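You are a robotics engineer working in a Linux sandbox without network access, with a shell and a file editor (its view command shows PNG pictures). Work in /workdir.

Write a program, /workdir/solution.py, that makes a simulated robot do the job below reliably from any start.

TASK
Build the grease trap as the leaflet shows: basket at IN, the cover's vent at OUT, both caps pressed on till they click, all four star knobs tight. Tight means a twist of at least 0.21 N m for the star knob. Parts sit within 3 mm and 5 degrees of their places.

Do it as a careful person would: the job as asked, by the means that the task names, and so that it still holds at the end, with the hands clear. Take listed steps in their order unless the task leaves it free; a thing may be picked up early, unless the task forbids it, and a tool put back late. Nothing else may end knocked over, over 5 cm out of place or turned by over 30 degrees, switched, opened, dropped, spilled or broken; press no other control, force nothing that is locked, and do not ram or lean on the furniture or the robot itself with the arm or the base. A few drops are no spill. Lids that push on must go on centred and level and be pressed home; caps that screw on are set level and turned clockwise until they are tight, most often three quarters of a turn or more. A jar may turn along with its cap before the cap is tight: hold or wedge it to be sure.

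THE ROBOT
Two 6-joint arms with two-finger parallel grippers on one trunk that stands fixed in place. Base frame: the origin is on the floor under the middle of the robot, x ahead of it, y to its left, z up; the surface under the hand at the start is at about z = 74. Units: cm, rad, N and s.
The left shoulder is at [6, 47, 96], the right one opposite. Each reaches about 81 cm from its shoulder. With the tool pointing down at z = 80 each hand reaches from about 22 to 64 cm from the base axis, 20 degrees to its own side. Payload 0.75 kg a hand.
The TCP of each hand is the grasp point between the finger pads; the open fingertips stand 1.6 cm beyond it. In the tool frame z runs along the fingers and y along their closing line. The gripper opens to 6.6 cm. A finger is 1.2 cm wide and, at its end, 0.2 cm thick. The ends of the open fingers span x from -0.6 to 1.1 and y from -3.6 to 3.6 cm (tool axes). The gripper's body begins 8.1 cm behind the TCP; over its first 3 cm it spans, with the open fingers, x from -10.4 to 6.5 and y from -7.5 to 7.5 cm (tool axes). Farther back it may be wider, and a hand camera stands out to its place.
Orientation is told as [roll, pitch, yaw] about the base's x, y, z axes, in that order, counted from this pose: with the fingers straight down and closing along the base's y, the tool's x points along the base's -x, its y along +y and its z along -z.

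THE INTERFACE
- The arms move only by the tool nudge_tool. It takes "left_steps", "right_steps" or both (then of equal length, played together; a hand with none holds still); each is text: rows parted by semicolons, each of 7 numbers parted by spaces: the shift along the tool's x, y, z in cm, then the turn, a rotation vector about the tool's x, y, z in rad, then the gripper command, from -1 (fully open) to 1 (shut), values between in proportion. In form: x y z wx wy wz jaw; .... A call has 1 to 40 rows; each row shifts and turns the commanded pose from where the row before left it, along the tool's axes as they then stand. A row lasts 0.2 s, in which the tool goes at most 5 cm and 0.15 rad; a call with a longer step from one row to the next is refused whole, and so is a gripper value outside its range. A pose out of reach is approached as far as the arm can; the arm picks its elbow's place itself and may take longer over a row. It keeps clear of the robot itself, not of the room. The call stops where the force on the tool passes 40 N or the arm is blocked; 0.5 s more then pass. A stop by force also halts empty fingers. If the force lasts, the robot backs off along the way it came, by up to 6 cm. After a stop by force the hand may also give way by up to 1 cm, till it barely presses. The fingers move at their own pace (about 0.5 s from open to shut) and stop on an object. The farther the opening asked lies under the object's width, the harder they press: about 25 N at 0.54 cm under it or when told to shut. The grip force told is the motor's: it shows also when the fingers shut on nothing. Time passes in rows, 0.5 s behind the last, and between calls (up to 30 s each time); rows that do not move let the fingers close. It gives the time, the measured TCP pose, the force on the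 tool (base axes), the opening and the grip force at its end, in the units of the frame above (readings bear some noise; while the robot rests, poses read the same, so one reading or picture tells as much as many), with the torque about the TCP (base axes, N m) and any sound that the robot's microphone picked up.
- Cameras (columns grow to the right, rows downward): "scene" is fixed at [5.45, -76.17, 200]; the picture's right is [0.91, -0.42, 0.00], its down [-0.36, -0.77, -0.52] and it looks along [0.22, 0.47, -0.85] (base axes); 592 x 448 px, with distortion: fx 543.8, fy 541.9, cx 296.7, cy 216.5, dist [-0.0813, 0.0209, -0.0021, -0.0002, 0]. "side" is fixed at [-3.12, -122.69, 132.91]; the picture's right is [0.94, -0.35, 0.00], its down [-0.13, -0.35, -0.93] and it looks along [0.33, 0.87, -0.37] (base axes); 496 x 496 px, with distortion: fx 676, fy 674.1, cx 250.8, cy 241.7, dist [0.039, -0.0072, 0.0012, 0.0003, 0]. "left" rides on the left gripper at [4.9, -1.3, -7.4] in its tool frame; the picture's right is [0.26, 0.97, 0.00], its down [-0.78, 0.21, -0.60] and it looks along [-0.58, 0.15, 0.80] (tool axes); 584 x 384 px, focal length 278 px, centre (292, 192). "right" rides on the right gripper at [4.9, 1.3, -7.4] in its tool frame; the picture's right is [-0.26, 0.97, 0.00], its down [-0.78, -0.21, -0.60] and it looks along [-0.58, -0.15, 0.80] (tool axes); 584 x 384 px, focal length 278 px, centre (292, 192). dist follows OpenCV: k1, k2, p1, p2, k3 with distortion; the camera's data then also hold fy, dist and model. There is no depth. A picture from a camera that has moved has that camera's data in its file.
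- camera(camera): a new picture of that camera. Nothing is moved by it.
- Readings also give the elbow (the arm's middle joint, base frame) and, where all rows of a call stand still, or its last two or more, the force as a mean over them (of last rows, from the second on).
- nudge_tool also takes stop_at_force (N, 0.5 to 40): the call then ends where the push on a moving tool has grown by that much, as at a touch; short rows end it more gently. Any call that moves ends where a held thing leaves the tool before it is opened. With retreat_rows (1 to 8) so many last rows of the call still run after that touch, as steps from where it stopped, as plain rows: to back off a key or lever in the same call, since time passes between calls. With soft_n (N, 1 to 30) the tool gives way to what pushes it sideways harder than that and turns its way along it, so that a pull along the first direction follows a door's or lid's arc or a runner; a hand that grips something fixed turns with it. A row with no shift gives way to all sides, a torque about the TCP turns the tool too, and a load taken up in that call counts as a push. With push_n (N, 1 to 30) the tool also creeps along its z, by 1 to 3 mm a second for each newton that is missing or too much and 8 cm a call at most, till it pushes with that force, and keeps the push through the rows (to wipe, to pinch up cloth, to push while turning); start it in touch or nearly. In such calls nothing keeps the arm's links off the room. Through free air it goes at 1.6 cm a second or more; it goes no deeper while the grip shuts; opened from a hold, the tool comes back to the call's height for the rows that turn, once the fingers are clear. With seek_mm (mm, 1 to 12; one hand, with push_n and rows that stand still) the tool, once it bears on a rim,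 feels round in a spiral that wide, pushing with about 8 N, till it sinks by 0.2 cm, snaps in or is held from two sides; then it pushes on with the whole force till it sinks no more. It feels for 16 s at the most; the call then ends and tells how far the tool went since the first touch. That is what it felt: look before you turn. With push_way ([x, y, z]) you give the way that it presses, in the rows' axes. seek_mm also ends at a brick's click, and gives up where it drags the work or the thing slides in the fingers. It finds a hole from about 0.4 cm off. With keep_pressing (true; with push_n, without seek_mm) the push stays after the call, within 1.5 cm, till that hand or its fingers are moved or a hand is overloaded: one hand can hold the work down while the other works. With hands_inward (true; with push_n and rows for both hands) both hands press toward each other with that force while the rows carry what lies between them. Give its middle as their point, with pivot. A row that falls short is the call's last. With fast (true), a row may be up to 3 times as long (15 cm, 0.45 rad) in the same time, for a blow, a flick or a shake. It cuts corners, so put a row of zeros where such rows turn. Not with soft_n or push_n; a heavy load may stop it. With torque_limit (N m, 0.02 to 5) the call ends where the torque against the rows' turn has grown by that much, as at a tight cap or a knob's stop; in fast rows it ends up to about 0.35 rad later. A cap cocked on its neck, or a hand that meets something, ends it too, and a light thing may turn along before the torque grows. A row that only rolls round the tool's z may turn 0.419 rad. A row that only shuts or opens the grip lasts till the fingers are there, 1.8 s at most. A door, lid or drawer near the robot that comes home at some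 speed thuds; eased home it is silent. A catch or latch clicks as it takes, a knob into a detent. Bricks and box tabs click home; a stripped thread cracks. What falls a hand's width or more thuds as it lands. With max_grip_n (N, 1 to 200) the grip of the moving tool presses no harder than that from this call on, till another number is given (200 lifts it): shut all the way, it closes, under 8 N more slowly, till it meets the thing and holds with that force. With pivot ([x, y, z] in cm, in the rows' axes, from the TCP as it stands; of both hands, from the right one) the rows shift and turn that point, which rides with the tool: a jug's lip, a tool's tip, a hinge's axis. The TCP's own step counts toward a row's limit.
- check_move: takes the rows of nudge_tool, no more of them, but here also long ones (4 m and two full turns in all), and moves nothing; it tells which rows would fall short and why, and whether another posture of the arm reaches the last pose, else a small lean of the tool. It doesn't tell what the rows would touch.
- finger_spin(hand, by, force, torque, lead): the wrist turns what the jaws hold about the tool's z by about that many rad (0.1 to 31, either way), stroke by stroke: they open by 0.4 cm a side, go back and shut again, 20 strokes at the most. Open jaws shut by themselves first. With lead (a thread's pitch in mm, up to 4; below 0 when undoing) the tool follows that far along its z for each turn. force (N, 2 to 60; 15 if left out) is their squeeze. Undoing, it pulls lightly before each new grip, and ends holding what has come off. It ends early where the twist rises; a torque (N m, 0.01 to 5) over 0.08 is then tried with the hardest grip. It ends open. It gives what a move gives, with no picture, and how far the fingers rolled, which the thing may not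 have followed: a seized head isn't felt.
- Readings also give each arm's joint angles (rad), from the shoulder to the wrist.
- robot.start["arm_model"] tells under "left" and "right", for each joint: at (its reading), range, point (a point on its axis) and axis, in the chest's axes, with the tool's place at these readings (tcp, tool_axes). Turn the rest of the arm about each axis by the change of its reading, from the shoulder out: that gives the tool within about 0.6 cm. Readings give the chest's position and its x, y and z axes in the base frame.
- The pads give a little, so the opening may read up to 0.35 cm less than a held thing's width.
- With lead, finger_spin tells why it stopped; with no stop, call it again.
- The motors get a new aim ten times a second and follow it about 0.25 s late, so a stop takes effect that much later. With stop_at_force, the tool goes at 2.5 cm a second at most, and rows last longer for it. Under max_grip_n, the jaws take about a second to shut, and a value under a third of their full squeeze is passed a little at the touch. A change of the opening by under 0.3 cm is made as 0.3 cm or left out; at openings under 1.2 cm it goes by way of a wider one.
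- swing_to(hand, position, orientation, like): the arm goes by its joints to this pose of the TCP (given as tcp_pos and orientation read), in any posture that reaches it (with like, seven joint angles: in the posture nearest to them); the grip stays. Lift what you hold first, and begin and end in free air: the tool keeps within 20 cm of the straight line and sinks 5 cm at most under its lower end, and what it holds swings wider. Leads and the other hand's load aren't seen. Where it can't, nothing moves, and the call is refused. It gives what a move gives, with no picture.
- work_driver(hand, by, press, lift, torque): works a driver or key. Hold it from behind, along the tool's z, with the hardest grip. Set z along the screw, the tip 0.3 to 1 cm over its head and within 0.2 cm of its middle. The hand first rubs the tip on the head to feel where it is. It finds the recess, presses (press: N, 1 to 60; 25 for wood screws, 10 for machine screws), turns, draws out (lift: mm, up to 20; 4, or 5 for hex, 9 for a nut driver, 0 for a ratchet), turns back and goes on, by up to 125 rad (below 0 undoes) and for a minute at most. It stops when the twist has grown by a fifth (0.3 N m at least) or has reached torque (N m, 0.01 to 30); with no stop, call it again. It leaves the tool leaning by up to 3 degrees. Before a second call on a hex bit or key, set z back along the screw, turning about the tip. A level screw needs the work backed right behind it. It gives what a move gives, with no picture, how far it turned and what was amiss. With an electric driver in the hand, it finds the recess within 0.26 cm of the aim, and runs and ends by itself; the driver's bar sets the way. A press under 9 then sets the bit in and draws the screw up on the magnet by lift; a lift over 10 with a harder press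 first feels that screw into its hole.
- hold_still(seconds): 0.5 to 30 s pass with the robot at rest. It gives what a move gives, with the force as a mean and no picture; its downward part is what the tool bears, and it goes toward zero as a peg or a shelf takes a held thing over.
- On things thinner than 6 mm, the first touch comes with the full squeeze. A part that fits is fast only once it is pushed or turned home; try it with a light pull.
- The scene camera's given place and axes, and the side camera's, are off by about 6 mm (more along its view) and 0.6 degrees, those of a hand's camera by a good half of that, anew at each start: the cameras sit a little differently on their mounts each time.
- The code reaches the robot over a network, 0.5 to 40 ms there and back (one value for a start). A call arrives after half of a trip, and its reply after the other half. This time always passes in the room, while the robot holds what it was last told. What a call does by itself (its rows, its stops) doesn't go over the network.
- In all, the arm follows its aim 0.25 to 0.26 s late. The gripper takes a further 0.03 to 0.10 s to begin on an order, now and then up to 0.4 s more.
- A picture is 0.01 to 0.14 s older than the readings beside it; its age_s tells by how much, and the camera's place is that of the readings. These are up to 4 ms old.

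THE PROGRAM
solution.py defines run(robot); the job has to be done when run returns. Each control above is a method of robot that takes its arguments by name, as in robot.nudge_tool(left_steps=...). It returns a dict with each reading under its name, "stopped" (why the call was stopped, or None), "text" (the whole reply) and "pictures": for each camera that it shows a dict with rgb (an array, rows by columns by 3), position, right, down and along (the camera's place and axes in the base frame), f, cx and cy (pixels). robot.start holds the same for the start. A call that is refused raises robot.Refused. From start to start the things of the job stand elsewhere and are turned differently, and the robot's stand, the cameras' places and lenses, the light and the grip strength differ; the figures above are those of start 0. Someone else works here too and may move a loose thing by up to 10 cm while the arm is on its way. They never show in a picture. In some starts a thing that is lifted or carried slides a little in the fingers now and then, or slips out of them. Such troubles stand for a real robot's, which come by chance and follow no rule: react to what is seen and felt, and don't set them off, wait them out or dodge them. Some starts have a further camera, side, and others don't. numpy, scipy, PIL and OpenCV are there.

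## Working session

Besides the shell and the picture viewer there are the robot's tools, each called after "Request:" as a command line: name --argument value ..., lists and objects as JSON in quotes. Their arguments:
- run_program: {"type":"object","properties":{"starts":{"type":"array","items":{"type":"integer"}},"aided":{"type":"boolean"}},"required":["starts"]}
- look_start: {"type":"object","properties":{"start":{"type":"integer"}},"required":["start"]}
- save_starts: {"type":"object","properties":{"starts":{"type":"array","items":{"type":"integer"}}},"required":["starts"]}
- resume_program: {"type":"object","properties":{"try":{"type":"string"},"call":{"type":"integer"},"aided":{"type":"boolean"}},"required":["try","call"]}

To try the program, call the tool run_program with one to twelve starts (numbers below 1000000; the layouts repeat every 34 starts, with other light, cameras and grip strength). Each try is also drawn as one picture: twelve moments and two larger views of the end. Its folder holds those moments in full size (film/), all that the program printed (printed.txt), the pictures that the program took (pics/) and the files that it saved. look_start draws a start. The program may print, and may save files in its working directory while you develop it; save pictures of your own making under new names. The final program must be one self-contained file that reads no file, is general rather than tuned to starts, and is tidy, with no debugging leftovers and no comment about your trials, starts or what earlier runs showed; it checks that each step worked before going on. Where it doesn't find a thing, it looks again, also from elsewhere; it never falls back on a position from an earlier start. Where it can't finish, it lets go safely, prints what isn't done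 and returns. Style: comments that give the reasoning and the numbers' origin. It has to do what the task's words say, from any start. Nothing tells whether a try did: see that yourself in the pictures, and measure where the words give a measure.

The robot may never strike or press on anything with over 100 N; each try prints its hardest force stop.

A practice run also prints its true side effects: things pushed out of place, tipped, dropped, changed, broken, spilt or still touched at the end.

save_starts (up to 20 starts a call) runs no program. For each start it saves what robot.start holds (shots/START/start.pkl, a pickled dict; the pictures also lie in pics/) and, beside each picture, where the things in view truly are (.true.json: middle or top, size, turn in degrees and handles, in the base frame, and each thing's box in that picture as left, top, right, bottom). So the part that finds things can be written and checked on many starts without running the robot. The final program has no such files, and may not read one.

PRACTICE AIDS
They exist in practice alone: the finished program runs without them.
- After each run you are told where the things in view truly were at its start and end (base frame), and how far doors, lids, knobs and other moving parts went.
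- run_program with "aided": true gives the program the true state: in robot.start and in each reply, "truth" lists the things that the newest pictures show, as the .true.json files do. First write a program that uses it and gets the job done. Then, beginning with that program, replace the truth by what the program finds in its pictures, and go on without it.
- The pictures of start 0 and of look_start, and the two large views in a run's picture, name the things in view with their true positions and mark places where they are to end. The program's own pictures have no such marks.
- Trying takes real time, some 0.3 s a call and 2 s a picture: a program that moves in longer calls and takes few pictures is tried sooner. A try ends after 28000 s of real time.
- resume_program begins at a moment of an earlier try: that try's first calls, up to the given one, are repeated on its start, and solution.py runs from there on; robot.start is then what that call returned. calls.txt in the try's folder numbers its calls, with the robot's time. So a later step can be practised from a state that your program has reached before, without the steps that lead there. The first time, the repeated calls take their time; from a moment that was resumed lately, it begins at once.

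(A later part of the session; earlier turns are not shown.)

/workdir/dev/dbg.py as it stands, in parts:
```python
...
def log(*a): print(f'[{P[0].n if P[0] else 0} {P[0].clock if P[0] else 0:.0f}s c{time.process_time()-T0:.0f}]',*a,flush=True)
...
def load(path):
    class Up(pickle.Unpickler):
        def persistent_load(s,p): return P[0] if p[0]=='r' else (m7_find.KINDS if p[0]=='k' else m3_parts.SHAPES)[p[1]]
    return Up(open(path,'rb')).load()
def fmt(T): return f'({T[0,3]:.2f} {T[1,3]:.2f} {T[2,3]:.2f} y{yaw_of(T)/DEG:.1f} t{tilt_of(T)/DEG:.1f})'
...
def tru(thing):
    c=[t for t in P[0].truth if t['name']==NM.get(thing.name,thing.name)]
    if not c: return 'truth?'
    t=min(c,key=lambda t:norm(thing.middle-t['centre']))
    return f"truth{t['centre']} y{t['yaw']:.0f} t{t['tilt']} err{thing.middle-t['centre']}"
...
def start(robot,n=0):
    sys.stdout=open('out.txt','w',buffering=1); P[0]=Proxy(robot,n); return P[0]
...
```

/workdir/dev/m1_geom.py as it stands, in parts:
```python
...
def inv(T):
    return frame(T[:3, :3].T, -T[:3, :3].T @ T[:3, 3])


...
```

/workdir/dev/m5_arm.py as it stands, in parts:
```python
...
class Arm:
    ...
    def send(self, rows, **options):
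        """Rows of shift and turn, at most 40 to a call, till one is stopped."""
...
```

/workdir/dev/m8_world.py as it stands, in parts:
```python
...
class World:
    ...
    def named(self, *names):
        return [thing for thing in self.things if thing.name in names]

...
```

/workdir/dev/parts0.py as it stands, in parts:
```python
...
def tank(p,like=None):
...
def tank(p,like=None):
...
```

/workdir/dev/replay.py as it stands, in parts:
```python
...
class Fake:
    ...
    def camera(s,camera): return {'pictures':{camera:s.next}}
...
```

```bash
cd /workdir && cat dev/ma_station.py dev/mb_handle.py dev/mc_insert.py dev/md_knob.py dev/dbg.py dev/offline.py
```

```text
from m9_plan import *
# ======================================================================================
# Stations. Neither arm reaches all over the tank from above, so the tank is drawn to where they do.
# ======================================================================================
DETOUR = 2.0                                    # the cost of setting a part down to take it anew


def level_poses(places):
    """Poses on the table for rows of x, y and yaw."""
    poses = np.tile(np.eye(4), (len(places), 1, 1))
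    poses[:, :3, :3] = Rotation.from_rotvec(np.outer(places[:, 2], Z)).as_matrix()
    poses[:, :3, 3] = np.c_[places[:, :2], np.full(len(places), TABLE)]
    return poses


def place_of(T):
    return np.array([T[0, 3], T[1, 3], yaw_of(T)])


def haul(a, b):
    """How far the tank's ends travel between places."""
    return np.linalg.norm((b - a)[..., :2], axis=-1) + 13 * np.abs(wrap((b - a)[..., 2]))


class Stations(Planner):
    def leeway(self, places):
        """How far the tank at these places is from meeting a loose thing, or from leaving the table."""
        points = np.vstack([apply(thing.pose, thing.kind.balls[:, :3]) for thing in self.things
                            if thing is not self.tank and thing.seat is None])
        points = points[np.abs(points[:, 1]) < 36]
        pipes = any(thing.seat is not None for thing in self.named("inlet pipe", "outlet tee"))
        half = np.c_[np.where(pipes & (points[:, 2] > TABLE + 6), 15.6, 13), np.where(points[:, 2] > TABLE + 11, 9.9, 8)]
        poses = level_poses(places)
        gaps = [(np.abs((points - part[:, None, :3, 3]) @ part[:, :3, :2]) - half).max(2).min(1)
                for part in np.array_split(poses, len(poses) // 200 + 1)]
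        feet = placed(np.array([(x * 13, y * 8, 0, 0) for x, y in product(BOTH, BOTH)], float), poses)
        # The boards lie 4 cm from the table's edge.
        return np.minimum(np.concatenate(gaps) - 1.2, self.on_table(feet).min(1) + 3.0)

    def stations(self):
        places = np.mgrid[33:60:1.5, -14:17:1.5, -np.pi:np.pi - 0.01:np.pi / 18].reshape(3, -1).T
        return places[self.leeway(places) > 0]

    def station_costs(self, places, jobs):
        """What each job (thing, seat, rise) would cost with the tank at each of these places."""
        poses, columns = level_poses(places), []
        for thing, seat, rise in jobs:
            grasps, turns = GRASPS[thing.name], thing.kind.turns
            alike = np.array([thing.pose @ turn(Z * k * 2 * np.pi / turns) for k in range(turns)])
            own = grasps.costs + self.crowding(thing, self.tank.pose @ seat, np.arange(len(grasps.costs)),
                                               [(self.tank.shape, self.tank.pose)])
            chosen = np.flatnonzero(own < own.min() + (0.01 if turns > 2 else 0.7))
            best = np.inf
            for arm in self.arms:
                takes = np.minimum(self.usable(arm, thing, alike, self.rise_for(thing), chosen).min(0), DETOUR)
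                puts = self.grasp_costs(arm, thing, poses @ seat, rise, chosen)
                best = np.minimum(best, (1.5 * puts + takes + own[chosen]).min(1))
            columns.append(np.minimum(best, 10))
        return np.array(columns).T

    def way_to(self, goal):
        """Places of the tank, a cm apart, that lead to the goal: straight, or with a turn at a roomy spot."""
        here, ways = place_of(self.tank.pose), []
        for angle in wrap(goal[2] - here[2]) + np.array([-2 * np.pi, 0, 2 * np.pi]):
            end = np.r_[goal[:2], here[2] + angle]
            spots = np.mgrid[38:57:2.0, -10:13:2.0].reshape(2, -1).T
            if abs(angle) < 4.5:
                ways += [[here, end]] + [[here, np.r_[spot, here[2]], np.r_[spot, end[2]], end] for spot in spots]

        def filled(corners, every):
            return np.vstack([here, *(np.linspace(a, b, int(norm((b - a) * [1, 1, 13]) / every) + 2)[1:]
                                      for a, b in zip(corners, corners[1:]))])

        def cost(corners):
            places = filled(corners, 2.5)
            return (np.linalg.norm(np.diff(places, axis=0) * [1, 1, 13], axis=1).sum()
                    + 30 * np.maximum(0.5 - self.leeway(places), 0).sum())

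        return filled(min(ways, key=cost), 1.0)

    def best_pinch(self, thing, poses):
        """The arm and grasp that draw a thing farthest along these poses, and through how many of them."""
        loose = [(other.shape, other.pose) for other in self.things if other is not thing and other.seat is None]
        best = (-np.inf,)
        for arm in self.arms:
            first = self.usable(arm, thing, poses[:1], 0)[0] + GRASPS[thing.name].costs
            chosen = np.flatnonzero(np.isfinite(first))
            if len(chosen):
                costs = self.grasp_costs(arm, thing, poses, 0, chosen)
                costs += [self.crowding(thing, pose, chosen, loose) for pose in poses]
                # Each cm gained is worth a little, and arriving saves a new grasp.
                worth = (0.06 * np.arange(len(poses)) + (np.arange(len(poses)) == len(poses) - 1))[:, None]
                worth = worth - np.maximum.accumulate(costs) - 0.3 * first[chosen]
                worth[:min(3, len(poses) - 1)] = -np.inf
                last, k = np.unravel_index(np.argmax(worth), worth.shape)
                best = max(best, (worth[last, k], arm, chosen[k], last + 1), key=lambda pinch: pinch[0])
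        if best[0] == -np.inf:
            raise Setback(f"neither hand can draw the {thing.name} on")
        return best[1:]
from ma_station import *
# ======================================================================================
# Handling: locating a thing closely, taking it, drawing it along and setting it down.
# ======================================================================================
SEEN = 0.36                                     # right fits find 0.42 to 0.8 of the edges, wrong ones under 0.3


class Handler(Stations):
    def nearest_arm(self, spot):
        return min(self.arms, key=lambda arm: norm(spot - arm.shoulder))

    def close_views(self, thing, spot):
        """Two pictures of a spot, 30 degrees apart, from as near as shows the whole thing."""
        arm, distance = self.nearest_arm(spot), min(15 + 1.5 * thing.shape.radius, 35)
        self.make_way(arm, spot)
        first = self.look_down(arm, spot, distance, thing)
        return [first, self.look_down(arm, spot, distance, thing, first)]

    def recognise(self, thing, views, hint):
        """Set a thing's pose from pictures that show it about where the hint says. False if they do not."""
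        others, near = self.others(thing), apply(hint, thing.shape.middle)
        found = fit(thing.shape, hint, spread(0.5, 0.4, 2, 3), views, others)
        if not found or found.share < 0.45 or thing.shape.radius < 3:      # small things fit almost anywhere
            found = find(thing.kind, views, others, near, hint) or find(thing.kind, views[::-1], others, near)
        if not found:
            return False
        # What lies about level does so exactly, unless the pictures clearly say otherwise.
        upright = fit(thing.shape, flat(*found.pose[:3, 3], yaw_of(found.pose)), spread(0.3, 0.3, 0.2, 5), views, others)
        if tilt_of(found.pose) < 12 * DEG and upright and upright.score > 0.85 * found.score:
            found = upright
        self.set_pose(thing, found.pose)
        return True

    def set_pose(self, thing, pose):
        if thing is self.tank:
            self.set_tank(pose)
        elif thing.kind.turns == 12 and tilt_of(pose) > 0.1:        # a round thing: let its x lie level
            thing.pose = pose @ turn(Z * np.arctan2(-pose[2, 0], pose[2, 1]))
        else:
            thing.pose = pose

    def locate(self, thing):
        """Look at a thing where it should be; if it is not there, search the table from there outward."""
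        if self.recognise(thing, self.close_views(thing, thing.middle), thing.pose):
            return
        for view in self.sweep(self.arms, thing.middle):
            found = find(thing.kind, [view], self.others(thing))
            if found:
                self.set_pose(thing, found.pose)
                if self.recognise(thing, self.close_views(thing, thing.middle), found.pose):
                    return
        raise Setback(f"the {thing.name} is nowhere to be seen")

    def take(self, arm, thing, grasp):
        """Close the fingers on a thing, after a last look from just behind the grasp."""
        grasps = GRASPS[thing.name]
        grip, width = grasps.poses[grasp], grasps.widths[grasp]
        self.make_way(arm, thing.middle)
        arm.jaw = grasps.openings[grasp]
        self.go(arm, thing.pose @ grip @ shift(-BACK * Z))
        found = fit(thing.shape, thing.pose, spread(0.2, 0.06, 0.5, 1.5), [self.picture(arm)], self.others(thing))
        if not found or found.share < SEEN:
            raise Setback(f"the {thing.name} is no longer where it was")
        if thing is self.tank:
            self.set_tank(found.pose)
        else:
            thing.pose = found.pose
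        tool = thing.pose @ grip
        arrived = arm.move(tool @ shift(-3.2 * Z), tool, pace=1.3)
        if arrived:
            arm.settle(tool, 0.12)
            arm.grip(0.0)
        if not arrived or not width - 0.45 < arm.opening < width + 0.45:
            self.release(arm, grasps.openings[grasp])
            raise Setback(f"the fingers missed the {thing.name}")
        arm.held, arm.hold = thing, inv(arm.tool) @ thing.pose
        arm.hold[1, 3] -= apply(arm.hold, grip[:3, 3])[1]           # the fingers draw it to their middle

    def release(self, arm, opening):
        """Open the fingers this far and draw them back."""
        self.others()
        arm.held = None
        arm.grip(opening)
        arm.move(arm.tool @ shift(-BACK * Z), pace=1.5)

    def drag(self, goal):
        """Draw the tank to a station by a pinch on an end wall, with as many grasps as that needs."""
        for _ in range(8):
            if haul(place_of(self.tank.pose), goal) < 1.5:
                return
            poses = level_poses(self.way_to(goal))
            arm, grasp, count = self.best_pinch(self.tank, poses)
            if not self.other(arm).held:
                self.go(self.other(arm), PARKED)
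            self.take(arm, self.tank, grasp)
            grip, tank = inv(level(self.tank.pose)) @ arm.tool, self.tank
            arm.follow(arm.joints(poses[1:count] @ grip), pace=1.5)
            arm.settle(poses[count - 1] @ grip, 0.3)
            pose = level(arm.tool @ arm.hold)
            self.release(arm, GRASPS["tank"].openings[grasp])
            self.set_tank(pose)
            self.locate(tank)
from mb_handle import *
# ======================================================================================
# Building in. The free hand's camera watches the part and the tank together, so that what the arms' readings
# are still off by drops out.
# ======================================================================================
# A pinched part can slide along the pads and swivel between them, but hardly move across them (tool axes).
SLIDE = np.diag(np.array([0.25, 0.12, 0.25, 0.8 * DEG, 3 * DEG, 0.8 * DEG]) ** 2)


class Step:
    """A part and its seat in the tank's frame. Counted from there upward, it first meets its guides at `mouth`
    and is clear of the tank at `clear`."""

    def __init__(self, name, x, y, z, mouth, clear):
        self.name, self.seat, self.mouth, self.clear = name, shift(x, y, z), mouth, clear
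        turns = {6: 12}.get(KINDS[name].turns, KINDS[name].turns)       # a knob may start at any turn
        self.seats = np.array([self.seat @ turn(Z * k * 2 * np.pi / turns) for k in range(turns)])


STEPS = [Step("basket", CRADLE, 0, FLOOR, 12.5, 13.7),
         *(Step(name, x, 0, FLOOR, 12.5, 13.7) for name, x in zip(("weir plate", "scum plate") * 2, SLOTS)),
         Step("inlet pipe", -NOTCH, 0, 6.4, 6.4, 8.0), Step("outlet tee", NOTCH, 0, 6.4, 6.4, 12.5),
         Step("rodding cap", VENT, 0, 10.3, 0.7, 3.5), Step("cover", 0, 0, RIM, 1.6, 3.0),
         *(Step("star knob", x, y, RIM + LID, 1.1, 2.8) for x, y in STUDS),
         Step("vent cap", VENT, 0, RIM + 0.85, 1.0, 2.8)]


def about(cov, point, T):
    """A covariance of moves about a point, as one of the pose T."""
    J = np.eye(6)
    J[:3, 3:] = np.cross(np.eye(3), T[:3, 3] - point).T
    return J @ cov @ J.T


class Inserter(Handler):
    def fit_held(self, arm, views):
        """Measure how the part sits in the fingers."""
        thing, T = arm.held, arm.tool @ arm.hold
        cov = about(in_axes(SLIDE, arm.tool), arm.tool[:3, 3], T)
        found = fit(thing.shape, T, cov, views, self.others(thing))
        if not found or found.share < 0.45:
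            wide = fit(thing.shape, T, 12 * cov, views, self.others(thing), starts=300)
            found = wide if wide and (not found or wide.score > found.score) else found
        if not found or found.share < 0.3:
            raise Setback(f"the {thing.name} is not seen in the fingers")
        thing.pose, arm.hold = found.pose, inv(arm.tool) @ found.pose
        return found

    def register(self, views):
        """Find the tank in these pictures, then correct each camera's pose by how it shows the tank."""
        covers = [cover for cover in self.named("cover") if cover.seat is not None]
        shape, others = SHAPES["closed tank" if covers else "tank"], self.others(self.tank, *covers)
        found = fit(shape, self.tank.pose, spread(0.5, 0.2, 0.3, 1.5), views, others)
        if not found or found.share < SEEN:
            raise Setback("the tank is no longer where it was")
        self.set_tank(found.pose)
        for view in views:
            own = fit(shape, found.pose, spread(0.15, 0.15, 0.2, 0.2), [view], others, starts=16)
            if own and own.share > SEEN:
                view.pose = found.pose @ inv(own.pose) @ view.pose

    def sight(self, arm, watched):
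        views = [self.picture(each) for each in (self.arms if watched else [arm])]
        self.register(views)
        return self.fit_held(arm, views)

    def watch(self, arm, step, seat, tools):
        """Bring the other hand's camera to where it sees the mouth from aside, clear of these poses of the arm."""
        spot = apply(self.tank.pose @ seat, step.mouth * Z)
        own = unit((spot - (tools[0] @ arm.mount)[:3, 3]) * [1, 1, 0])
        balls = arm.balls(arm.joints(tools)).reshape(-1, 4)

        def cost(ways, _):
            lean = np.arccos(-ways[:, 2])
            return 1.5 * np.abs(lean - 0.85) + 0.5 * np.abs(unit(ways * [1, 1, 0]) @ own)

        for extra in (0, 6, 12):
            try:
                return self.look(self.other(arm), spot, min(18 + SHAPES[step.name].radius, 30) + extra, cost,
                                 self.tank, balls)
            except Setback:
                pass
from mc_insert import *
# ======================================================================================
# Star knobs: about five turns of 1 mm each, in strokes as long as the arm's reach allows.
# ======================================================================================
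LOBE = np.pi / 3
PITCH = 0.1


def spanner(lean):
    """The tool in the knob's frame: across two flats, the fingertips level with the star's underside."""
    z = rot(Y * lean) @ -Z
    return frame(np.c_[np.cross(Y, z), Y, z], 0.7 * Z + 0.6 * abs(np.sin(lean)) * Z - 1.45 * z)


class Screwer(Inserter):
    def stroke_range(self, arm, axis):
        """The lean of the hand, and the turns about the axis (from, down to) through which it can go."""
        angles, best = np.arange(0, 4 * np.pi, 5 * DEG), (-np.inf,)
        for lean in np.arange(-30, 31, 5) * DEG:
            tools = np.array([axis @ turn(angle * Z) @ spanner(lean) for angle in angles])
            free = arm.margin(tools) > 0.04
            free[free] = self.room(arm, arm.joints(tools[free])) > 0.1 if free.any() else False
            edges = np.flatnonzero(np.diff(np.r_[0, free, 0])).reshape(-1, 2)
            for first, last in edges:
                worth = min(np.log((last - first) * 5 * DEG / LOBE), 1.7) - 4 * abs(lean)
                if (last - first) * 5 * DEG > 1.3 * LOBE:
                    best = max(best, (worth, lean, angles[last - 1], angles[first]))
        if len(best) == 1:
            raise Setback(f"the {arm.name} hand cannot turn a knob there")
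        return best[1:]
"""Development helpers: call counting, checkpoints, logs."""
import sys,os,pickle,time,traceback,glob
import m3_parts,m7_find,m4_vision
from m1_geom import *
np.set_printoptions(precision=2,suppress=True,linewidth=200)
T0=time.process_time()
class Proxy:
    def __init__(s,robot,n=0): s.__dict__.update(r=robot,n=n,truth={},clock=0,last=None)
    def __getattr__(s,k):
        v=getattr(s.r,k)
        if k in('Refused','start'): return v
        def f(**kw):
            s.n+=1; r=v(**kw); s.clock=r.get('clock',s.clock); s.last=r
            if r.get('stopped'): log('   STOP',k,r['stopped'])
            if r.get('sound') or r.get('sounds'): log('   SOUND',r.get('sound') or r.get('sounds'))
            th=r.get('truth')
            if th and k=='camera':
                s.truth=th['things'] if isinstance(th,dict) else th
            return r
        return f
P=[None]
def log(*a): print(f'[{P[0].n if P[0] else 0} {P[0].clock if P[0] else 0:.0f}s c{time.process_time()-T0:.0f}]',*a,flush=True)
def ids():
    d={id(v):('k',k) for k,v in m7_find.KINDS.items()}; d.update({id(v):('s',k) for k,v in m3_parts.SHAPES.items()}); return d
def save(obj,tag):
    D=ids()
    class Pk(pickle.Pickler):
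        def persistent_id(s,o): return ('r',0) if o is P[0] else D.get(id(o))
    Pk(open(f'ck_{P[0].n}.pkl','wb')).dump(obj); log('CHECKPOINT',tag,P[0].n)
def load(path):
    class Up(pickle.Unpickler):
        def persistent_load(s,p): return P[0] if p[0]=='r' else (m7_find.KINDS if p[0]=='k' else m3_parts.SHAPES)[p[1]]
    return Up(open(path,'rb')).load()
def fmt(T): return f'({T[0,3]:.2f} {T[1,3]:.2f} {T[2,3]:.2f} y{yaw_of(T)/DEG:.1f} t{tilt_of(T)/DEG:.1f})'
def stp(v): return '('+' '.join(f'{x:.2f}' for x in v[:3])+' | '+' '.join(f'{x/DEG:.1f}' for x in v[3:])+')'
NM={'tank':'grease trap tank','basket':'strainer basket','cover':'grease trap cover','board':'lid board','rack':'trap parts board'}
def tru(thing):
    c=[t for t in P[0].truth if t['name']==NM.get(thing.name,thing.name)]
    if not c: return 'truth?'
    t=min(c,key=lambda t:norm(thing.middle-t['centre']))
    return f"truth{t['centre']} y{t['yaw']:.0f} t{t['tilt']} err{thing.middle-t['centre']}"
VIEWS=[]
def keep(view,things,tag):
    """Save an overlay picture."""
    from show import overlay
    os.makedirs('ov',exist_ok=True)
    cv2.imwrite(f'ov/{P[0].n:04d}_{len(VIEWS):03d}_{tag}.jpg',overlay(view,things,2,tag=f'{P[0].n} {tag}'),[1,88]); VIEWS.append(0)
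def wrap_method(cls,name,before=None,after=None):
    f=getattr(cls,name)
    def g(self,*a,**k):
        if before: before(self,*a,**k)
        r=f(self,*a,**k)
        if after: after(r,self,*a,**k)
        return r
    setattr(cls,name,g)
def start(robot,n=0):
    sys.stdout=open('out.txt','w',buffering=1); P[0]=Proxy(robot,n); return P[0]
def trace(cls):
    """Log the main methods and save overlays."""
    def ov(w,views,things,tag):
        for v in views: keep(v,[(t.shape,t.pose) for t in things],tag)
    wrap_method(cls,'recognise',after=lambda r,w,t,views,hint:(log(' recognise',t.name,r,fmt(t.pose),tru(t)),ov(w,views,[t],'rec')))
    wrap_method(cls,'take',before=lambda w,a,t,g:log(' take',a.name,t.name,g),after=lambda r,w,a,t,g:log('  took: opening',a.opening,'lean',round(np.arccos(-a.tool[2,2])/DEG),fmt(t.pose),tru(t)))
    wrap_method(cls,'fit_held',after=lambda r,w,a,views:(log('  held',f'{r.share:.2f} n{r.count}',fmt(a.held.pose),'in tank',fmt(inv(w.tank.pose)@a.held.pose),'hold',a.hold[:3,3],'sd',stp(np.sqrt(np.diag(r.cov))),tru(a.held),'| tank',fmt(w.tank.pose),tru(w.tank)),ov(w,views,[a.held,w.tank],'held')))
import pickle,time
from ma_station import *
np.set_printoptions(precision=2,suppress=True,linewidth=200)
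TR=pickle.load(open('/workdir/tmp/T.pkl','rb'))
NM={'grease trap tank':'tank','strainer basket':'basket','grease trap cover':'cover','lid board':'board','trap parts board':'rack'}
class Fake:
    def __init__(s,start): s.start=pickle.load(open(f'/workdir/shots/{start}/start.pkl','rb'))
def world(s,cls=Stations,sign=0):
    w=cls(Fake(s)); w.floor=TABLE
    for t in TR[s]:
        n=NM.get(t['name'],t['name'])
        if n not in KINDS: continue
        k=KINDS[n]; R=np.eye(3)
        if t['tilt']>20:
            c=sorted(k.rests,key=lambda r:round(abs(tilt_of(r)/DEG-t['tilt'])))
            if abs(tilt_of(c[0])/DEG-t['tilt'])<9: R=c[sign if n=='outlet tee' else 0][:3,:3]
        R=rot(Z*(t['yaw']*DEG-yaw_of(R)))@R
        w.things.append(Thing(n,frame(R,t['centre']-R@k.shape.middle)))
    w.tank=w.named('tank')[0]
    if not w.named('rack'): w.things.append(Thing('rack',w.named('inlet pipe')[0].pose@inv(RACK_STAND)))
    if not w.named('board'):
        r=w.named('rack')[0].pose; dx=10 if s in (1,4,6,7,8,11,12,19,27,30,31) else 5*round((r[0,3]-45)/5)
        w.things.append(Thing('board',flat(45+dx,5*round((r[1,3]+64)/5),TABLE,-np.pi/2)))
    return w
def jobs(w):
    N=w.named; J=[(N('basket')[0],shift(CRADLE,0,FLOOR),13.5)]
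    weirs=sorted(N('weir plate'),key=lambda t:-t.pose[1,3]); sc=sorted(N('scum plate'),key=lambda t:-t.pose[1,3])
    J+=[(t,shift(x,0,FLOOR),13.5) for t,x in zip((weirs[0],sc[0],weirs[1],sc[1]),SLOTS)]
    J+=[(N('inlet pipe')[0],shift(-NOTCH,0,6.4),7.5),(N('outlet tee')[0],shift(NOTCH,0,6.4),7.5),(N('rodding cap')[0],shift(VENT,0,10.3),3.5),(N('cover')[0],shift(0,0,RIM),3)]
    J+=[(t,shift(*p,RIM+LID),2.5) for t,p in zip(N('star knob'),STUDS)]+[(N('vent cap')[0],shift(VENT,0,RIM+0.85),2.5)]
    return J
```

View /workdir/start0/pics/000_scene.png

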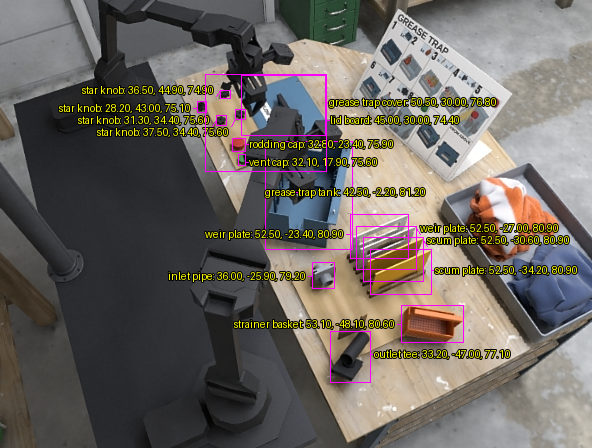

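```bash
cd /workdir && tail -45 runs/022_start16/out.txt | cut -c1-260; ls runs/022_start16; cat tmp/ov.py; cat dev/show.py; cat tmp/t17.py
```

```text
[164 349s c1] 0.0 9.686577348568528 4.014257279586958
[166 357s c1]  knob 0.42 (-9.88 -8.81 13.95 y-24.1 t0.2) tank (35.69 8.19 74.26 y-89.4 t0.4)
[171 364s c1] gripped (-10.07 -8.81 15.50 y-24.0 t179.7) 2.12 [ 2.5 -0.7  5.7] [0.08, 0.13, -0.07] 2.81  
[173 376s c1] turned True (-10.10 -9.00 15.40 y50.3 t179.6) -2.87 [-0.7  0.5  5.5] [-0.13, 0.27, 0.08] 2.81 truth[26.0, 18.2, 88.8] y-100 t0 err[  truth[35.1, 8.3, 81.2] y-89 t0 e
[176 386s c1]  knob 0.46 (-9.84 -8.80 13.94 y-130.6 t0.3) tank (35.58 8.31 74.29 y-89.1 t0.4)
[181 392s c1] gripped (-10.07 -8.85 15.60 y-10.0 t179.6) 2.36 [-3.3  3.6 -0.9] [-0.15, -0.19, -0.04] 2.7  
[183 405s c1] turned True (-9.93 -8.97 15.52 y50.4 t179.4) -2.86 [-2.2  4.4  0. ] [-0.32, -0.04, 0.12] 2.7 truth[25.9, 18.0, 88.7] y-38 t0 err[0. truth[35.1, 8.3, 81.2] y-89 t0 e
[186 415s c1]  knob 0.47 (-9.85 -8.81 13.86 y-129.4 t0.2) tank (35.49 8.23 74.28 y-88.9 t0.4)
[191 420s c1] gripped (-10.13 -8.97 15.73 y-9.2 t179.9) 2.39 [ 2.2 -2.4 -0.7] [-0.21, -0.12, -0.05] 2.81  
[193 434s c2] turned True (-10.31 -9.04 15.66 y50.9 t179.6) -2.85 [-0.3  0.2  0.3] [-0.29, 0.03, 0.1] 2.81 truth[25.8, 18.3, 88.6] y25 t0 err[ 0. truth[34.9, 8.6, 81.2] y-89 t0 e
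[196 443s c2]  knob 0.43 (-9.86 -8.78 13.78 y-144.8 t0.4) tank (35.19 8.25 74.29 y-87.8 t0.4)
[201 450s c2] gripped (-10.08 -8.84 15.59 y-25.2 t179.6) 2.14 [-2.3  0.9  2.6] [-0.15, -0.13, 0.05] 2.7  
[203 458s c2] turned True (-10.15 -8.91 15.49 y49.9 t179.3) -2.83 [-1.2  0.8  5.3] [-0.24, 0.02, 0.14] 2.7 truth[25.4, 18.0, 88.6] y143 t0 err[ 0 truth[34.7, 8.4, 81.2] y-88 t0 e
[206 468s c2]  knob 0.45 (-9.89 -8.81 13.70 y-129.8 t0.2) tank (35.10 8.35 74.31 y-87.7 t0.4)
[211 474s c2] gripped (-10.11 -8.87 15.66 y-9.6 t179.6) 2.41 [-2.   1.3  2.2] [-0.1, -0.14, -0.09] 2.81  
[213 487s c2] turned True (-10.20 -8.92 15.61 y50.7 t179.2) -2.82 [-1.8  1.4  3.4] [-0.25, 0.01, 0.09] 2.81 truth[25.3, 18.2, 88.5] y-155 t0 err[  truth[34.6, 8.6, 81.2] y-88 t0 e
[216 496s c2]  knob 0.46 (-9.92 -8.82 13.61 y-126.9 t0.2) tank (35.00 8.49 74.28 y-87.9 t0.3)
[221 502s c2] gripped (-9.93 -8.99 15.58 y-6.9 t179.5) 2.47 [-2.7  3.8  0.4] [-0.13, -0.14, -0.05] 2.81  
[223 515s c2] turned True (-9.79 -9.04 15.53 y50.3 t179.5) -2.82 [-0.3  2.4 -0.6] [-0.28, 0.17, 0.12] 2.81 truth[25.0, 18.0, 88.4] y-98 t0 err[0. truth[34.4, 8.5, 81.2] y-87 t0 e
[226 525s c2]  knob 0.44 (-9.90 -8.87 13.57 y-130.4 t0.2) tank (34.86 8.37 74.27 y-87.4 t0.3)
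[231 531s c2] gripped (-10.03 -8.97 15.68 y-10.8 t179.9) 2.4 [ 2.7 -5.8 -0.3] [0.21, -0.03, -0.04] 2.7  
[233 545s c2] turned True (-10.03 -8.89 15.86 y50.7 t179.7) -2.81 [ 1.2 -1.8 -2.5] [0.1, 0.29, 0.14] 2.7 truth[25.0, 18.0, 88.5] y-36 t1 err[0. truth[34.4, 8.6, 81.3] y-87 t1 e
[236 555s c2]  knob 0.43 (-9.95 -8.91 13.45 y-128.9 t0.2) tank (34.82 8.44 74.29 y-87.3 t0.3)
[241 562s c2] gripped (-10.11 -8.90 15.38 y-9.0 t179.6) 2.44 [1.6 0.2 6.4] [0.02, 0.31, -0.08] 2.81  
[242 566s c2]    STOP nudge_tool stopped in row 6 (left hand): the torque grew by the amount asked; the commanded pose is now the measured one
[243 566s c3] turned False (-10.10 -8.88 15.37 y-46.1 t179.6) 1.79 [-1.1  1.  -3.2] [-0.12, -0.06, -0.23] 2.81 truth[24.9, 18.1, 88.3] y-72 t0 err[ 0 truth[34.3, 8.6, 81.2] y-87 t0 e
[243 566s c3] clock: 565.5 | left_tcp_pos: [25.11, 18.57, 89.79] | left_orientation: [0.028, 0.001, 0.904] | left_ft_force: [-1.1, 1.0, -3.2] | left_torque: [-0.12, -0.06, -0.23] | left_opening: 2.81 | left_gripper_force: 29.8 | left_joint angles: [0.974, 0.10
[243 566s c3] CHECKPOINT snug 243
[245 567s c3] 0 (-10.10 -8.88 15.37 y-46.0 t179.6) 1.79 [ 0.5 -0.8  0.3] [-0.05, 0.04, 0.12] 2.81 truth[24.9, 18.1, 88.3] y-72 t0 err[ 0 truth[34.3, 8.6, 81.2] y-87 t0 e
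[247 568s c3] 1 (-10.10 -8.87 15.37 y-46.8 t179.6) 1.78 [-0.1 -0.3  1.2] [-0.02, -0.02, 0.21] 2.81 truth[24.9, 18.1, 88.3] y-73 t0 err[ 0 truth[34.3, 8.6, 81.2] y-87 t0 e
[249 569s c3] 2 (-10.10 -8.87 15.37 y-48.2 t179.6) 1.76 [-1.7  1.  -1.5] [-0.14, -0.15, 0.25] 2.81 truth[24.9, 18.1, 88.3] y-74 t0 err[ 0 truth[34.3, 8.6, 81.2] y-87 t0 e
[251 570s c3] 3 (-10.10 -8.87 15.37 y-49.1 t179.7) 1.74 [-0.1 -0.6 -1. ] [-0.09, -0.12, 0.21] 2.81 truth[24.9, 18.1, 88.3] y-75 t0 err[ 0 truth[34.3, 8.6, 81.2] y-87 t0 e
[253 571s c3] 4 (-10.10 -8.87 15.37 y-50.5 t179.6) 1.72 [ 0.5 -0.6  0. ] [-0.14, -0.11, 0.2] 2.81 truth[24.9, 18.1, 88.3] y-76 t0 err[ 0 truth[34.3, 8.6, 81.2] y-87 t0 e
[255 572s c3] 5 (-10.10 -8.86 15.37 y-51.4 t179.6) 1.7 [-0.9 -1.4 -0.7] [-0.15, -0.15, 0.21] 2.81 truth[24.9, 18.1, 88.3] y-76 t0 err[ 0 truth[34.3, 8.6, 81.2] y-87 t0 e
[257 574s c3] 6 (-10.10 -8.86 15.37 y-52.8 t179.7) 1.67 [ 0.3 -0.6  1.5] [0.08, 0.1, 0.23] 2.81 truth[24.9, 18.1, 88.3] y-76 t0 err[ 0 truth[34.3, 8.6, 81.2] y-87 t0 e
[259 575s c3] 7 (-10.11 -8.86 15.37 y-53.7 t179.6) 1.66 [ 0.  -1.5 -1.7] [-0.11, -0.14, 0.19] 2.78 truth[24.9, 18.1, 88.3] y-77 t0 err[ 0 truth[34.3, 8.6, 81.2] y-87 t0 e
[261 576s c3] 8 (-10.11 -8.87 15.37 y-55.2 t179.6) 1.63 [ 0.  -1.7 -0.2] [0.04, 0.06, 0.22] 2.78 truth[24.9, 18.1, 88.3] y-77 t0 err[ 0 truth[34.3, 8.6, 81.2] y-87 t0 e
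[263 577s c3] 9 (-10.11 -8.87 15.37 y-55.9 t179.6) 1.62 [-0.8  1.  -1.3] [0.01, 0.07, 0.21] 2.78 truth[24.9, 18.1, 88.3] y-77 t0 err[ 0 truth[34.3, 8.6, 81.2] y-87 t0 e
calls.txt
ck_243.pkl
film
film.png
out.txt
ov
pics
printed.txt
solution.py
import sys,cv2,glob,numpy as np
# usage: ov.py run scale cols pattern[:x0,y0,x1,y1]...
d=glob.glob(f'/workdir/runs/{sys.argv[1]}*')[0]; sc=float(sys.argv[2]); c=int(sys.argv[3]); ims=[]
for p in sys.argv[4:]:
    crop=None
    if ':' in p: p,crop=p.split(':'); crop=[2*int(v) for v in crop.split(',')]
    for f in sorted(glob.glob(f'{d}/ov/{p}*')):
        im=cv2.imread(f)
        if crop: im=im[crop[1]:crop[3],crop[0]:crop[2]]
        ims.append(cv2.resize(im,None,fx=sc/2,fy=sc/2,interpolation=cv2.INTER_AREA if sc<2 else cv2.INTER_CUBIC))
H=max(i.shape[0] for i in ims); W=max(i.shape[1] for i in ims)
o=np.zeros((H*((len(ims)+c-1)//c),W*c,3),np.uint8)
for k,i in enumerate(ims): o[k//c*H:k//c*H+i.shape[0],k%c*W:k%c*W+i.shape[1]]=i
cv2.imwrite('/workdir/tmp/a.png',o)
from m4_vision import *
import pickle
np.set_printoptions(precision=2,suppress=True,linewidth=160)
def load(run):
    import glob
    return pickle.load(open(glob.glob(f'/workdir/runs/{run}*/log.pkl')[0],'rb'))
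def overlay(v,things,sc=2,crop=None,gamma=0.7,tag='',col=None):
    im=(255*(v.rgb[:,:,::-1]/255)**gamma).astype(np.uint8).copy()
    e=cv2.morphologyEx(v.free.astype(np.uint8),cv2.MORPH_GRADIENT,np.ones((2,2)))>0
    im[e]=(255,0,255)
    im=cv2.resize(im,None,fx=sc,fy=sc,interpolation=cv2.INTER_CUBIC)
    cols=[(0,0,255),(0,255,0),(255,0,255),(0,255,255),(255,255,0),(0,128,255)]
    for k,(sh,T) in enumerate(things):
        _,P,t=v.visible_edges(sh,T,[o for j,o in enumerate(things) if j!=k])
        a=(v.project(P-t*0.08*sh.pitch)+.5)*sc-.5; b=(v.project(P+t*0.08*sh.pitch)+.5)*sc-.5
        for p,q in zip(a,b): cv2.line(im,tuple((p*16).astype(int)),tuple((q*16).astype(int)),col or cols[k%6],1,cv2.LINE_AA,4)
    if crop: im=im[int(crop[1]*sc):int(crop[3]*sc),int(crop[0]*sc):int(crop[2]*sc)].copy()
    cv2.putText(im,str(tag),(3,14),0,0.5,(0,255,255),1)
    return im
def sheet(ims,c,name='/workdir/tmp/a.png'):
    H=max(i.shape[0] for i in ims); W=max(i.shape[1] for i in ims)
    o=np.zeros((H*((len(ims)+c-1)//c),W*c,3),np.uint8)
    for k,i in enumerate(ims): o[k//c*H:k//c*H+i.shape[0],k%c*W:k%c*W+i.shape[1]]=i
    cv2.imwrite(name,o)
import sys; sys.path.insert(0,'/workdir/dev')
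from offline import *
out={}
for s in range(34):
    w=world(s); t0=time.time()
    if not w.named('rack'):
        w.things.append(Thing('rack',[t for t in w.named('inlet pipe')][0].pose@inv(RACK_STAND)))
    P=w.stations(); J=jobs(w); C=w.station_costs(P,J); out[s]=(P,C)
    f=lambda k:'(%.0f,%.0f,%.0f)'%(P[k,0],P[k,1],P[k,2]/DEG)
    k=np.argmin(C.sum(1)); a=np.argmin(C[:,:6].sum(1)); b=np.argmin(C[:,6:].sum(1))
    g=lambda c:' '.join('%.1f'%v for v in c)
    print(s,len(P),'%.0fs'%(time.time()-t0),'one',f(k),g(C[k]),'| two',f(a),g(C[a,:6]),f(b),g(C[b,6:]),flush=True)
pickle.dump(out,open('/workdir/tmp/stations.pkl','wb'))
```

```bash
cd /workdir && cat > solution.py <<'EOF'
import os
os.environ['OMP_NUM_THREADS']=os.environ['OPENBLAS_NUM_THREADS']='1'
import sys; sys.path.insert(0,'/workdir/dev')
from md_knob import *
from dbg import *
cv2.setNumThreads(1)
def run(robot):
    robot=start(robot,243)
    try:
        w=load('/workdir/runs/022_start16/ck_243.pkl'); arm=w.left; knob=[k for k in w.named('star knob') if k.seat is not None][0]
        def now(cam=False):
            if cam: robot.camera(camera='right')
            return fmt(inv(w.tank.pose)@arm.tool),arm.q[5].round(3),arm.force,arm.reply['left_torque'],arm.opening,arm.reply['left_gripper_force'],tru(knob)[:32] if cam else '',tru(w.tank)[:32] if cam else ''
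        for k in range(20):
            arm.send([np.r_[0,0,0,0,0,0.05],np.zeros(6),np.zeros(6),np.zeros(6)]); log(k,*now(True))
        log(arm.reply['text']); log(list(arm.reply))
    except Exception: log(traceback.format_exc())
EOF
```

```text
(no output)
```

Request:
resume_program --try "022_start16" --call 243 --aided true

```text
start 16: the program ran to its end; ended at 593 s after 40 calls; force stops 0; side effects: gt knob3 is still touched; picture: runs/023_start16/film.png
truly, at the start (base frame, cm): grease trap tank middle [44.8, 5.1, 81.2], turned -86.0 degrees; strainer basket middle [59.9, -35.8, 80.7], turned -142.0 degrees; weir plate middle [52.5, -13.4, 80.9], turned -90.0 degrees; scum plate middle [52.5, -20.6, 80.9], turned -90.0 degrees; weir plate middle [52.5, -17.0, 80.9], turned -90.0 degrees; scum plate middle [52.5, -24.2, 80.9], turned -90.0 degrees; inlet pipe middle [36.0, -15.9, 79.2], turned -90.0 degrees; outlet tee middle [28.8, -35.4, 76.8], turned 92.0 degrees; grease trap cover middle [50.5, 40.0, 76.8], turned -90.0 degrees; rodding cap middle [32.5, 35.5, 75.9], turned -180.0 degrees; star knob middle [36.3, 59.4, 74.8], turned -79.0 degrees; star knob middle [29.7, 58.6, 74.8], turned 66.0 degrees; star knob middle [36.6, 47.5, 75.6], turned 176.0 degrees; star knob middle [29.3, 44.1, 75.6], turned -38.0 degrees; vent cap middle [31.5, 28.4, 75.6], turned 179.0 degrees; lid board middle [45.0, 40.0, 74.4], turned -90.0 degrees
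truly, at the end (base frame, cm): grease trap tank middle [33.4, 7.8, 81.2], turned -94.0 degrees; strainer basket middle [59.9, -35.8, 80.7], turned -142.0 degrees; weir plate middle [52.5, -13.4, 80.9], turned -90.0 degrees; scum plate middle [52.5, -20.6, 80.9], turned -90.0 degrees; weir plate middle [52.5, -17.0, 80.9], turned -90.0 degrees; scum plate middle [52.5, -24.2, 80.9], turned -90.0 degrees; inlet pipe middle [36.0, -15.9, 79.2], turned -90.0 degrees; outlet tee middle [28.8, -35.4, 76.8], turned 92.0 degrees; grease trap cover middle [33.3, 7.7, 89.0], turned -94.0 degrees; rodding cap middle [32.5, 35.5, 75.9], turned 180.0 degrees; star knob middle [36.3, 59.4, 74.8], turned -79.0 degrees; star knob middle [29.7, 58.6, 74.8], turned 66.0 degrees; star knob middle [36.6, 47.5, 75.6], turned 176.0 degrees; star knob middle [25.2, 18.4, 88.3], turned -107.0 degrees; vent cap middle [31.5, 28.4, 75.6], turned 179.0 degrees; lid board middle [45.0, 40.0, 74.4], turned -90.0 degrees
```

```bash
cd /workdir && cat runs/023*/out.txt | cut -c1-900
```

```text
[245 567s c0] 0 (-10.11 -8.88 15.35 y-47.4 t179.6) 1.769 [-0.4 -0.6 -0.4] [-0.11, -0.1, 0.24] 2.81 29.3 truth[24.9, 18.1, 88.3] y-73 t0  truth[34.3, 8.6, 81.2] y-87 t0 e
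[247 568s c0] 1 (-10.11 -8.88 15.35 y-50.3 t179.7) 1.719 [-0.6  0.3  2.1] [0.01, 0.03, 0.23] 2.81 29.2 truth[24.9, 18.1, 88.3] y-76 t0  truth[34.3, 8.6, 81.2] y-87 t0 e
[249 570s c0] 2 (-10.11 -8.87 15.35 y-53.2 t179.7) 1.668 [-1.9  0.9 -2.3] [-0.06, 0.0, 0.23] 2.81 29.4 truth[24.9, 18.1, 88.3] y-76 t0  truth[34.3, 8.6, 81.2] y-87 t0 e
[251 571s c0] 3 (-10.12 -8.87 15.35 y-56.5 t179.5) 1.612 [-0.4 -0.8 -0.6] [-0.11, -0.07, 0.08] 2.73 29.3 truth[24.9, 18.1, 88.3] y-77 t0  truth[34.3, 8.6, 81.2] y-87 t0 e
[253 572s c0] 4 (-10.14 -8.86 15.35 y-58.9 t179.5) 1.571 [ 0.7 -0.9 -1.1] [-0.01, -0.03, 0.21] 2.73 28.8 truth[24.9, 18.1, 88.3] y-77 t0  truth[34.3, 8.6, 81.2] y-87 t0 e
[255 574s c0] 5 (-10.15 -8.84 15.35 y-61.7 t179.7) 1.515 [ 0.7 -1.2 -0.1] [0.17, 0.19, 0.24] 2.73 29.0 truth[24.9, 18.1, 88.3] y-79 t0  truth[34.3, 8.6, 81.2] y-87 t0 e
[257 575s c0] 6 (-10.15 -8.83 15.35 y-64.5 t179.7) 1.465 [-1.2  1.8  0.8] [0.09, 0.06, 0.3] 2.73 29.0 truth[24.9, 18.1, 88.3] y-81 t0  truth[34.3, 8.6, 81.2] y-87 t0 e
[259 576s c0] 7 (-10.16 -8.81 15.36 y-67.0 t179.7) 1.422 [ 0.3 -0.7 -1.2] [-0.01, -0.02, 0.34] 2.73 28.6 truth[24.9, 18.1, 88.3] y-83 t0  truth[34.3, 8.6, 81.2] y-87 t0 e
[261 578s c0] 8 (-10.16 -8.80 15.36 y-70.0 t179.7) 1.369 [-0.4 -0.7 -2.2] [0.04, 0.02, 0.36] 2.7 28.8 truth[24.9, 18.2, 88.3] y-86 t0  truth[34.3, 8.6, 81.2] y-87 t0 e
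[263 579s c0] 9 (-10.17 -8.80 15.36 y-72.9 t179.7) 1.319 [-1.4  1.8 -1.2] [-0.03, 0.0, 0.37] 2.7 29.2 truth[24.9, 18.2, 88.3] y-88 t0  truth[34.3, 8.6, 81.2] y-87 t0 e
[265 581s c0] 10 (-10.17 -8.79 15.36 y-75.7 t179.6) 1.271 [-1.5  1.   1.5] [-0.04, -0.01, 0.45] 2.7 29.2 truth[24.9, 18.2, 88.3] y-90 t0  truth[34.3, 8.6, 81.2] y-87 t0 e
[267 582s c0] 11 (-10.19 -8.79 15.36 y-78.5 t179.6) 1.22 [-1.4  1.4 -3.2] [-0.15, -0.12, 0.4] 2.7 29.1 truth[24.9, 18.2, 88.3] y-93 t0  truth[34.3, 8.6, 81.2] y-87 t0 e
[269 583s c0] 12 (-10.19 -8.78 15.36 y-81.3 t179.6) 1.172 [ 1.2 -2.   3.1] [0.19, 0.08, 0.41] 2.7 29.1 truth[24.9, 18.2, 88.3] y-95 t0  truth[34.3, 8.6, 81.2] y-87 t0 e
[271 585s c0] 13 (-10.19 -8.78 15.36 y-84.1 t179.6) 1.123 [-2.1  2.7  1. ] [-0.21, 0.01, 0.43] 2.73 28.8 truth[24.9, 18.2, 88.3] y-97 t0  truth[34.3, 8.6, 81.2] y-87 t0 e
[273 586s c0] 14 (-10.19 -8.75 15.35 y-86.8 t179.6) 1.077 [0.6 1.3 1.8] [0.05, 0.06, 0.47] 2.73 28.2 truth[25.0, 18.2, 88.3] y-99 t0  truth[34.1, 8.4, 81.2] y-89 t0 e
[275 588s c0] 15 (-10.23 -8.74 15.35 y-89.5 t179.5) 1.03 [ 0.2  0.6 -0.7] [-0.36, 0.03, 0.42] 2.73 29.8 truth[25.0, 18.3, 88.3] y-101 t0 truth[33.9, 8.3, 81.2] y-90 t0 e
[277 589s c0] 16 (-10.26 -8.71 15.36 y-92.5 t179.6) 0.976 [1.  0.  0.2] [0.2, -0.18, 0.53] 2.73 29.0 truth[25.1, 18.3, 88.3] y-103 t0 truth[33.8, 8.1, 81.2] y-91 t0 e
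[279 590s c0] 17 (-10.27 -8.68 15.36 y-95.1 t179.6) 0.929 [ 2.  -3.   2.2] [0.31, 0.09, 0.44] 2.73 29.0 truth[25.1, 18.3, 88.3] y-105 t0 truth[33.5, 7.9, 81.2] y-93 t0 e
[281 592s c0] 18 (-10.31 -8.68 15.36 y-98.1 t179.6) 0.878 [-0.6  1.1 -3. ] [-0.11, -0.06, 0.46] 2.75 28.4 truth[25.1, 18.4, 88.3] y-107 t0 truth[33.4, 7.8, 81.2] y-94 t0 e
[283 593s c0] 19 (-10.32 -8.69 15.35 y-100.8 t179.5) 0.829 [0.9 0.9 2.5] [-0.04, 0.18, 0.4] 2.78 28.9 truth[25.2, 18.4, 88.3] y-107 t0 truth[33.4, 7.8, 81.2] y-94 t0 e
[283 593s c0] clock: 593.1
left_tcp_pos: [25.28, 18.79, 89.77]
left_orientation: [0.017, 0.026, -0.051]
left_ft_force: [0.9, 0.9, 2.5]
left_mean force: [0.23, 0.69, 1.87]
left_torque: [-0.04, 0.18, 0.4]
left_opening: 2.78
left_gripper_force: 28.9
left_joint angles: [0.965, 0.105, 0.0, 2.009, 0.012, 1.058, 0.906]
left_elbow: [11.2, 39.6, 125.2]
right_tcp_pos: [16.7, 7.2, 95.86]
right_orientation: [0.553, -0.525, 0.309]
right_ft_force: [0.3, 0.5, 0.5]
right_mean force: [-0.21, -0.17, 0.14]
right_torque: [-0.03, 0.0, 0.0]
right_opening: 6.59
right_gripper_force: 0.2
right_joint angles: [1.433, 0.304, 0.0, 1.688, -0.37, 0.449, 1.246]
right_elbow: [8.0, -32.5, 122.91]
left joints allow a turn about the tool's z of: [3.84, -2.094]
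chest position: [0.0, 0.01, 96.01]
chest axes: [[1.0, 0.0, 0.0001], [0.0, 1.0, 0.0], [-0.0001, 0.0, 1.0]]
[283 593s c0] ['stopped', 'text', 'clock', 'left_tcp_pos', 'left_orientation', 'left_ft_force', 'left_mean force', 'left_torque', 'left_opening', 'left_gripper_force', 'left_joint angles', 'left_elbow', 'right_tcp_pos', 'right_orientation', 'right_ft_force', 'right_mean force', 'right_torque', 'right_opening', 'right_gripper_force', 'right_joint angles', 'right_elbow', "left joints allow a turn about the tool's z of", 'chest position', 'chest axes', 'truth', 'pictures']
```

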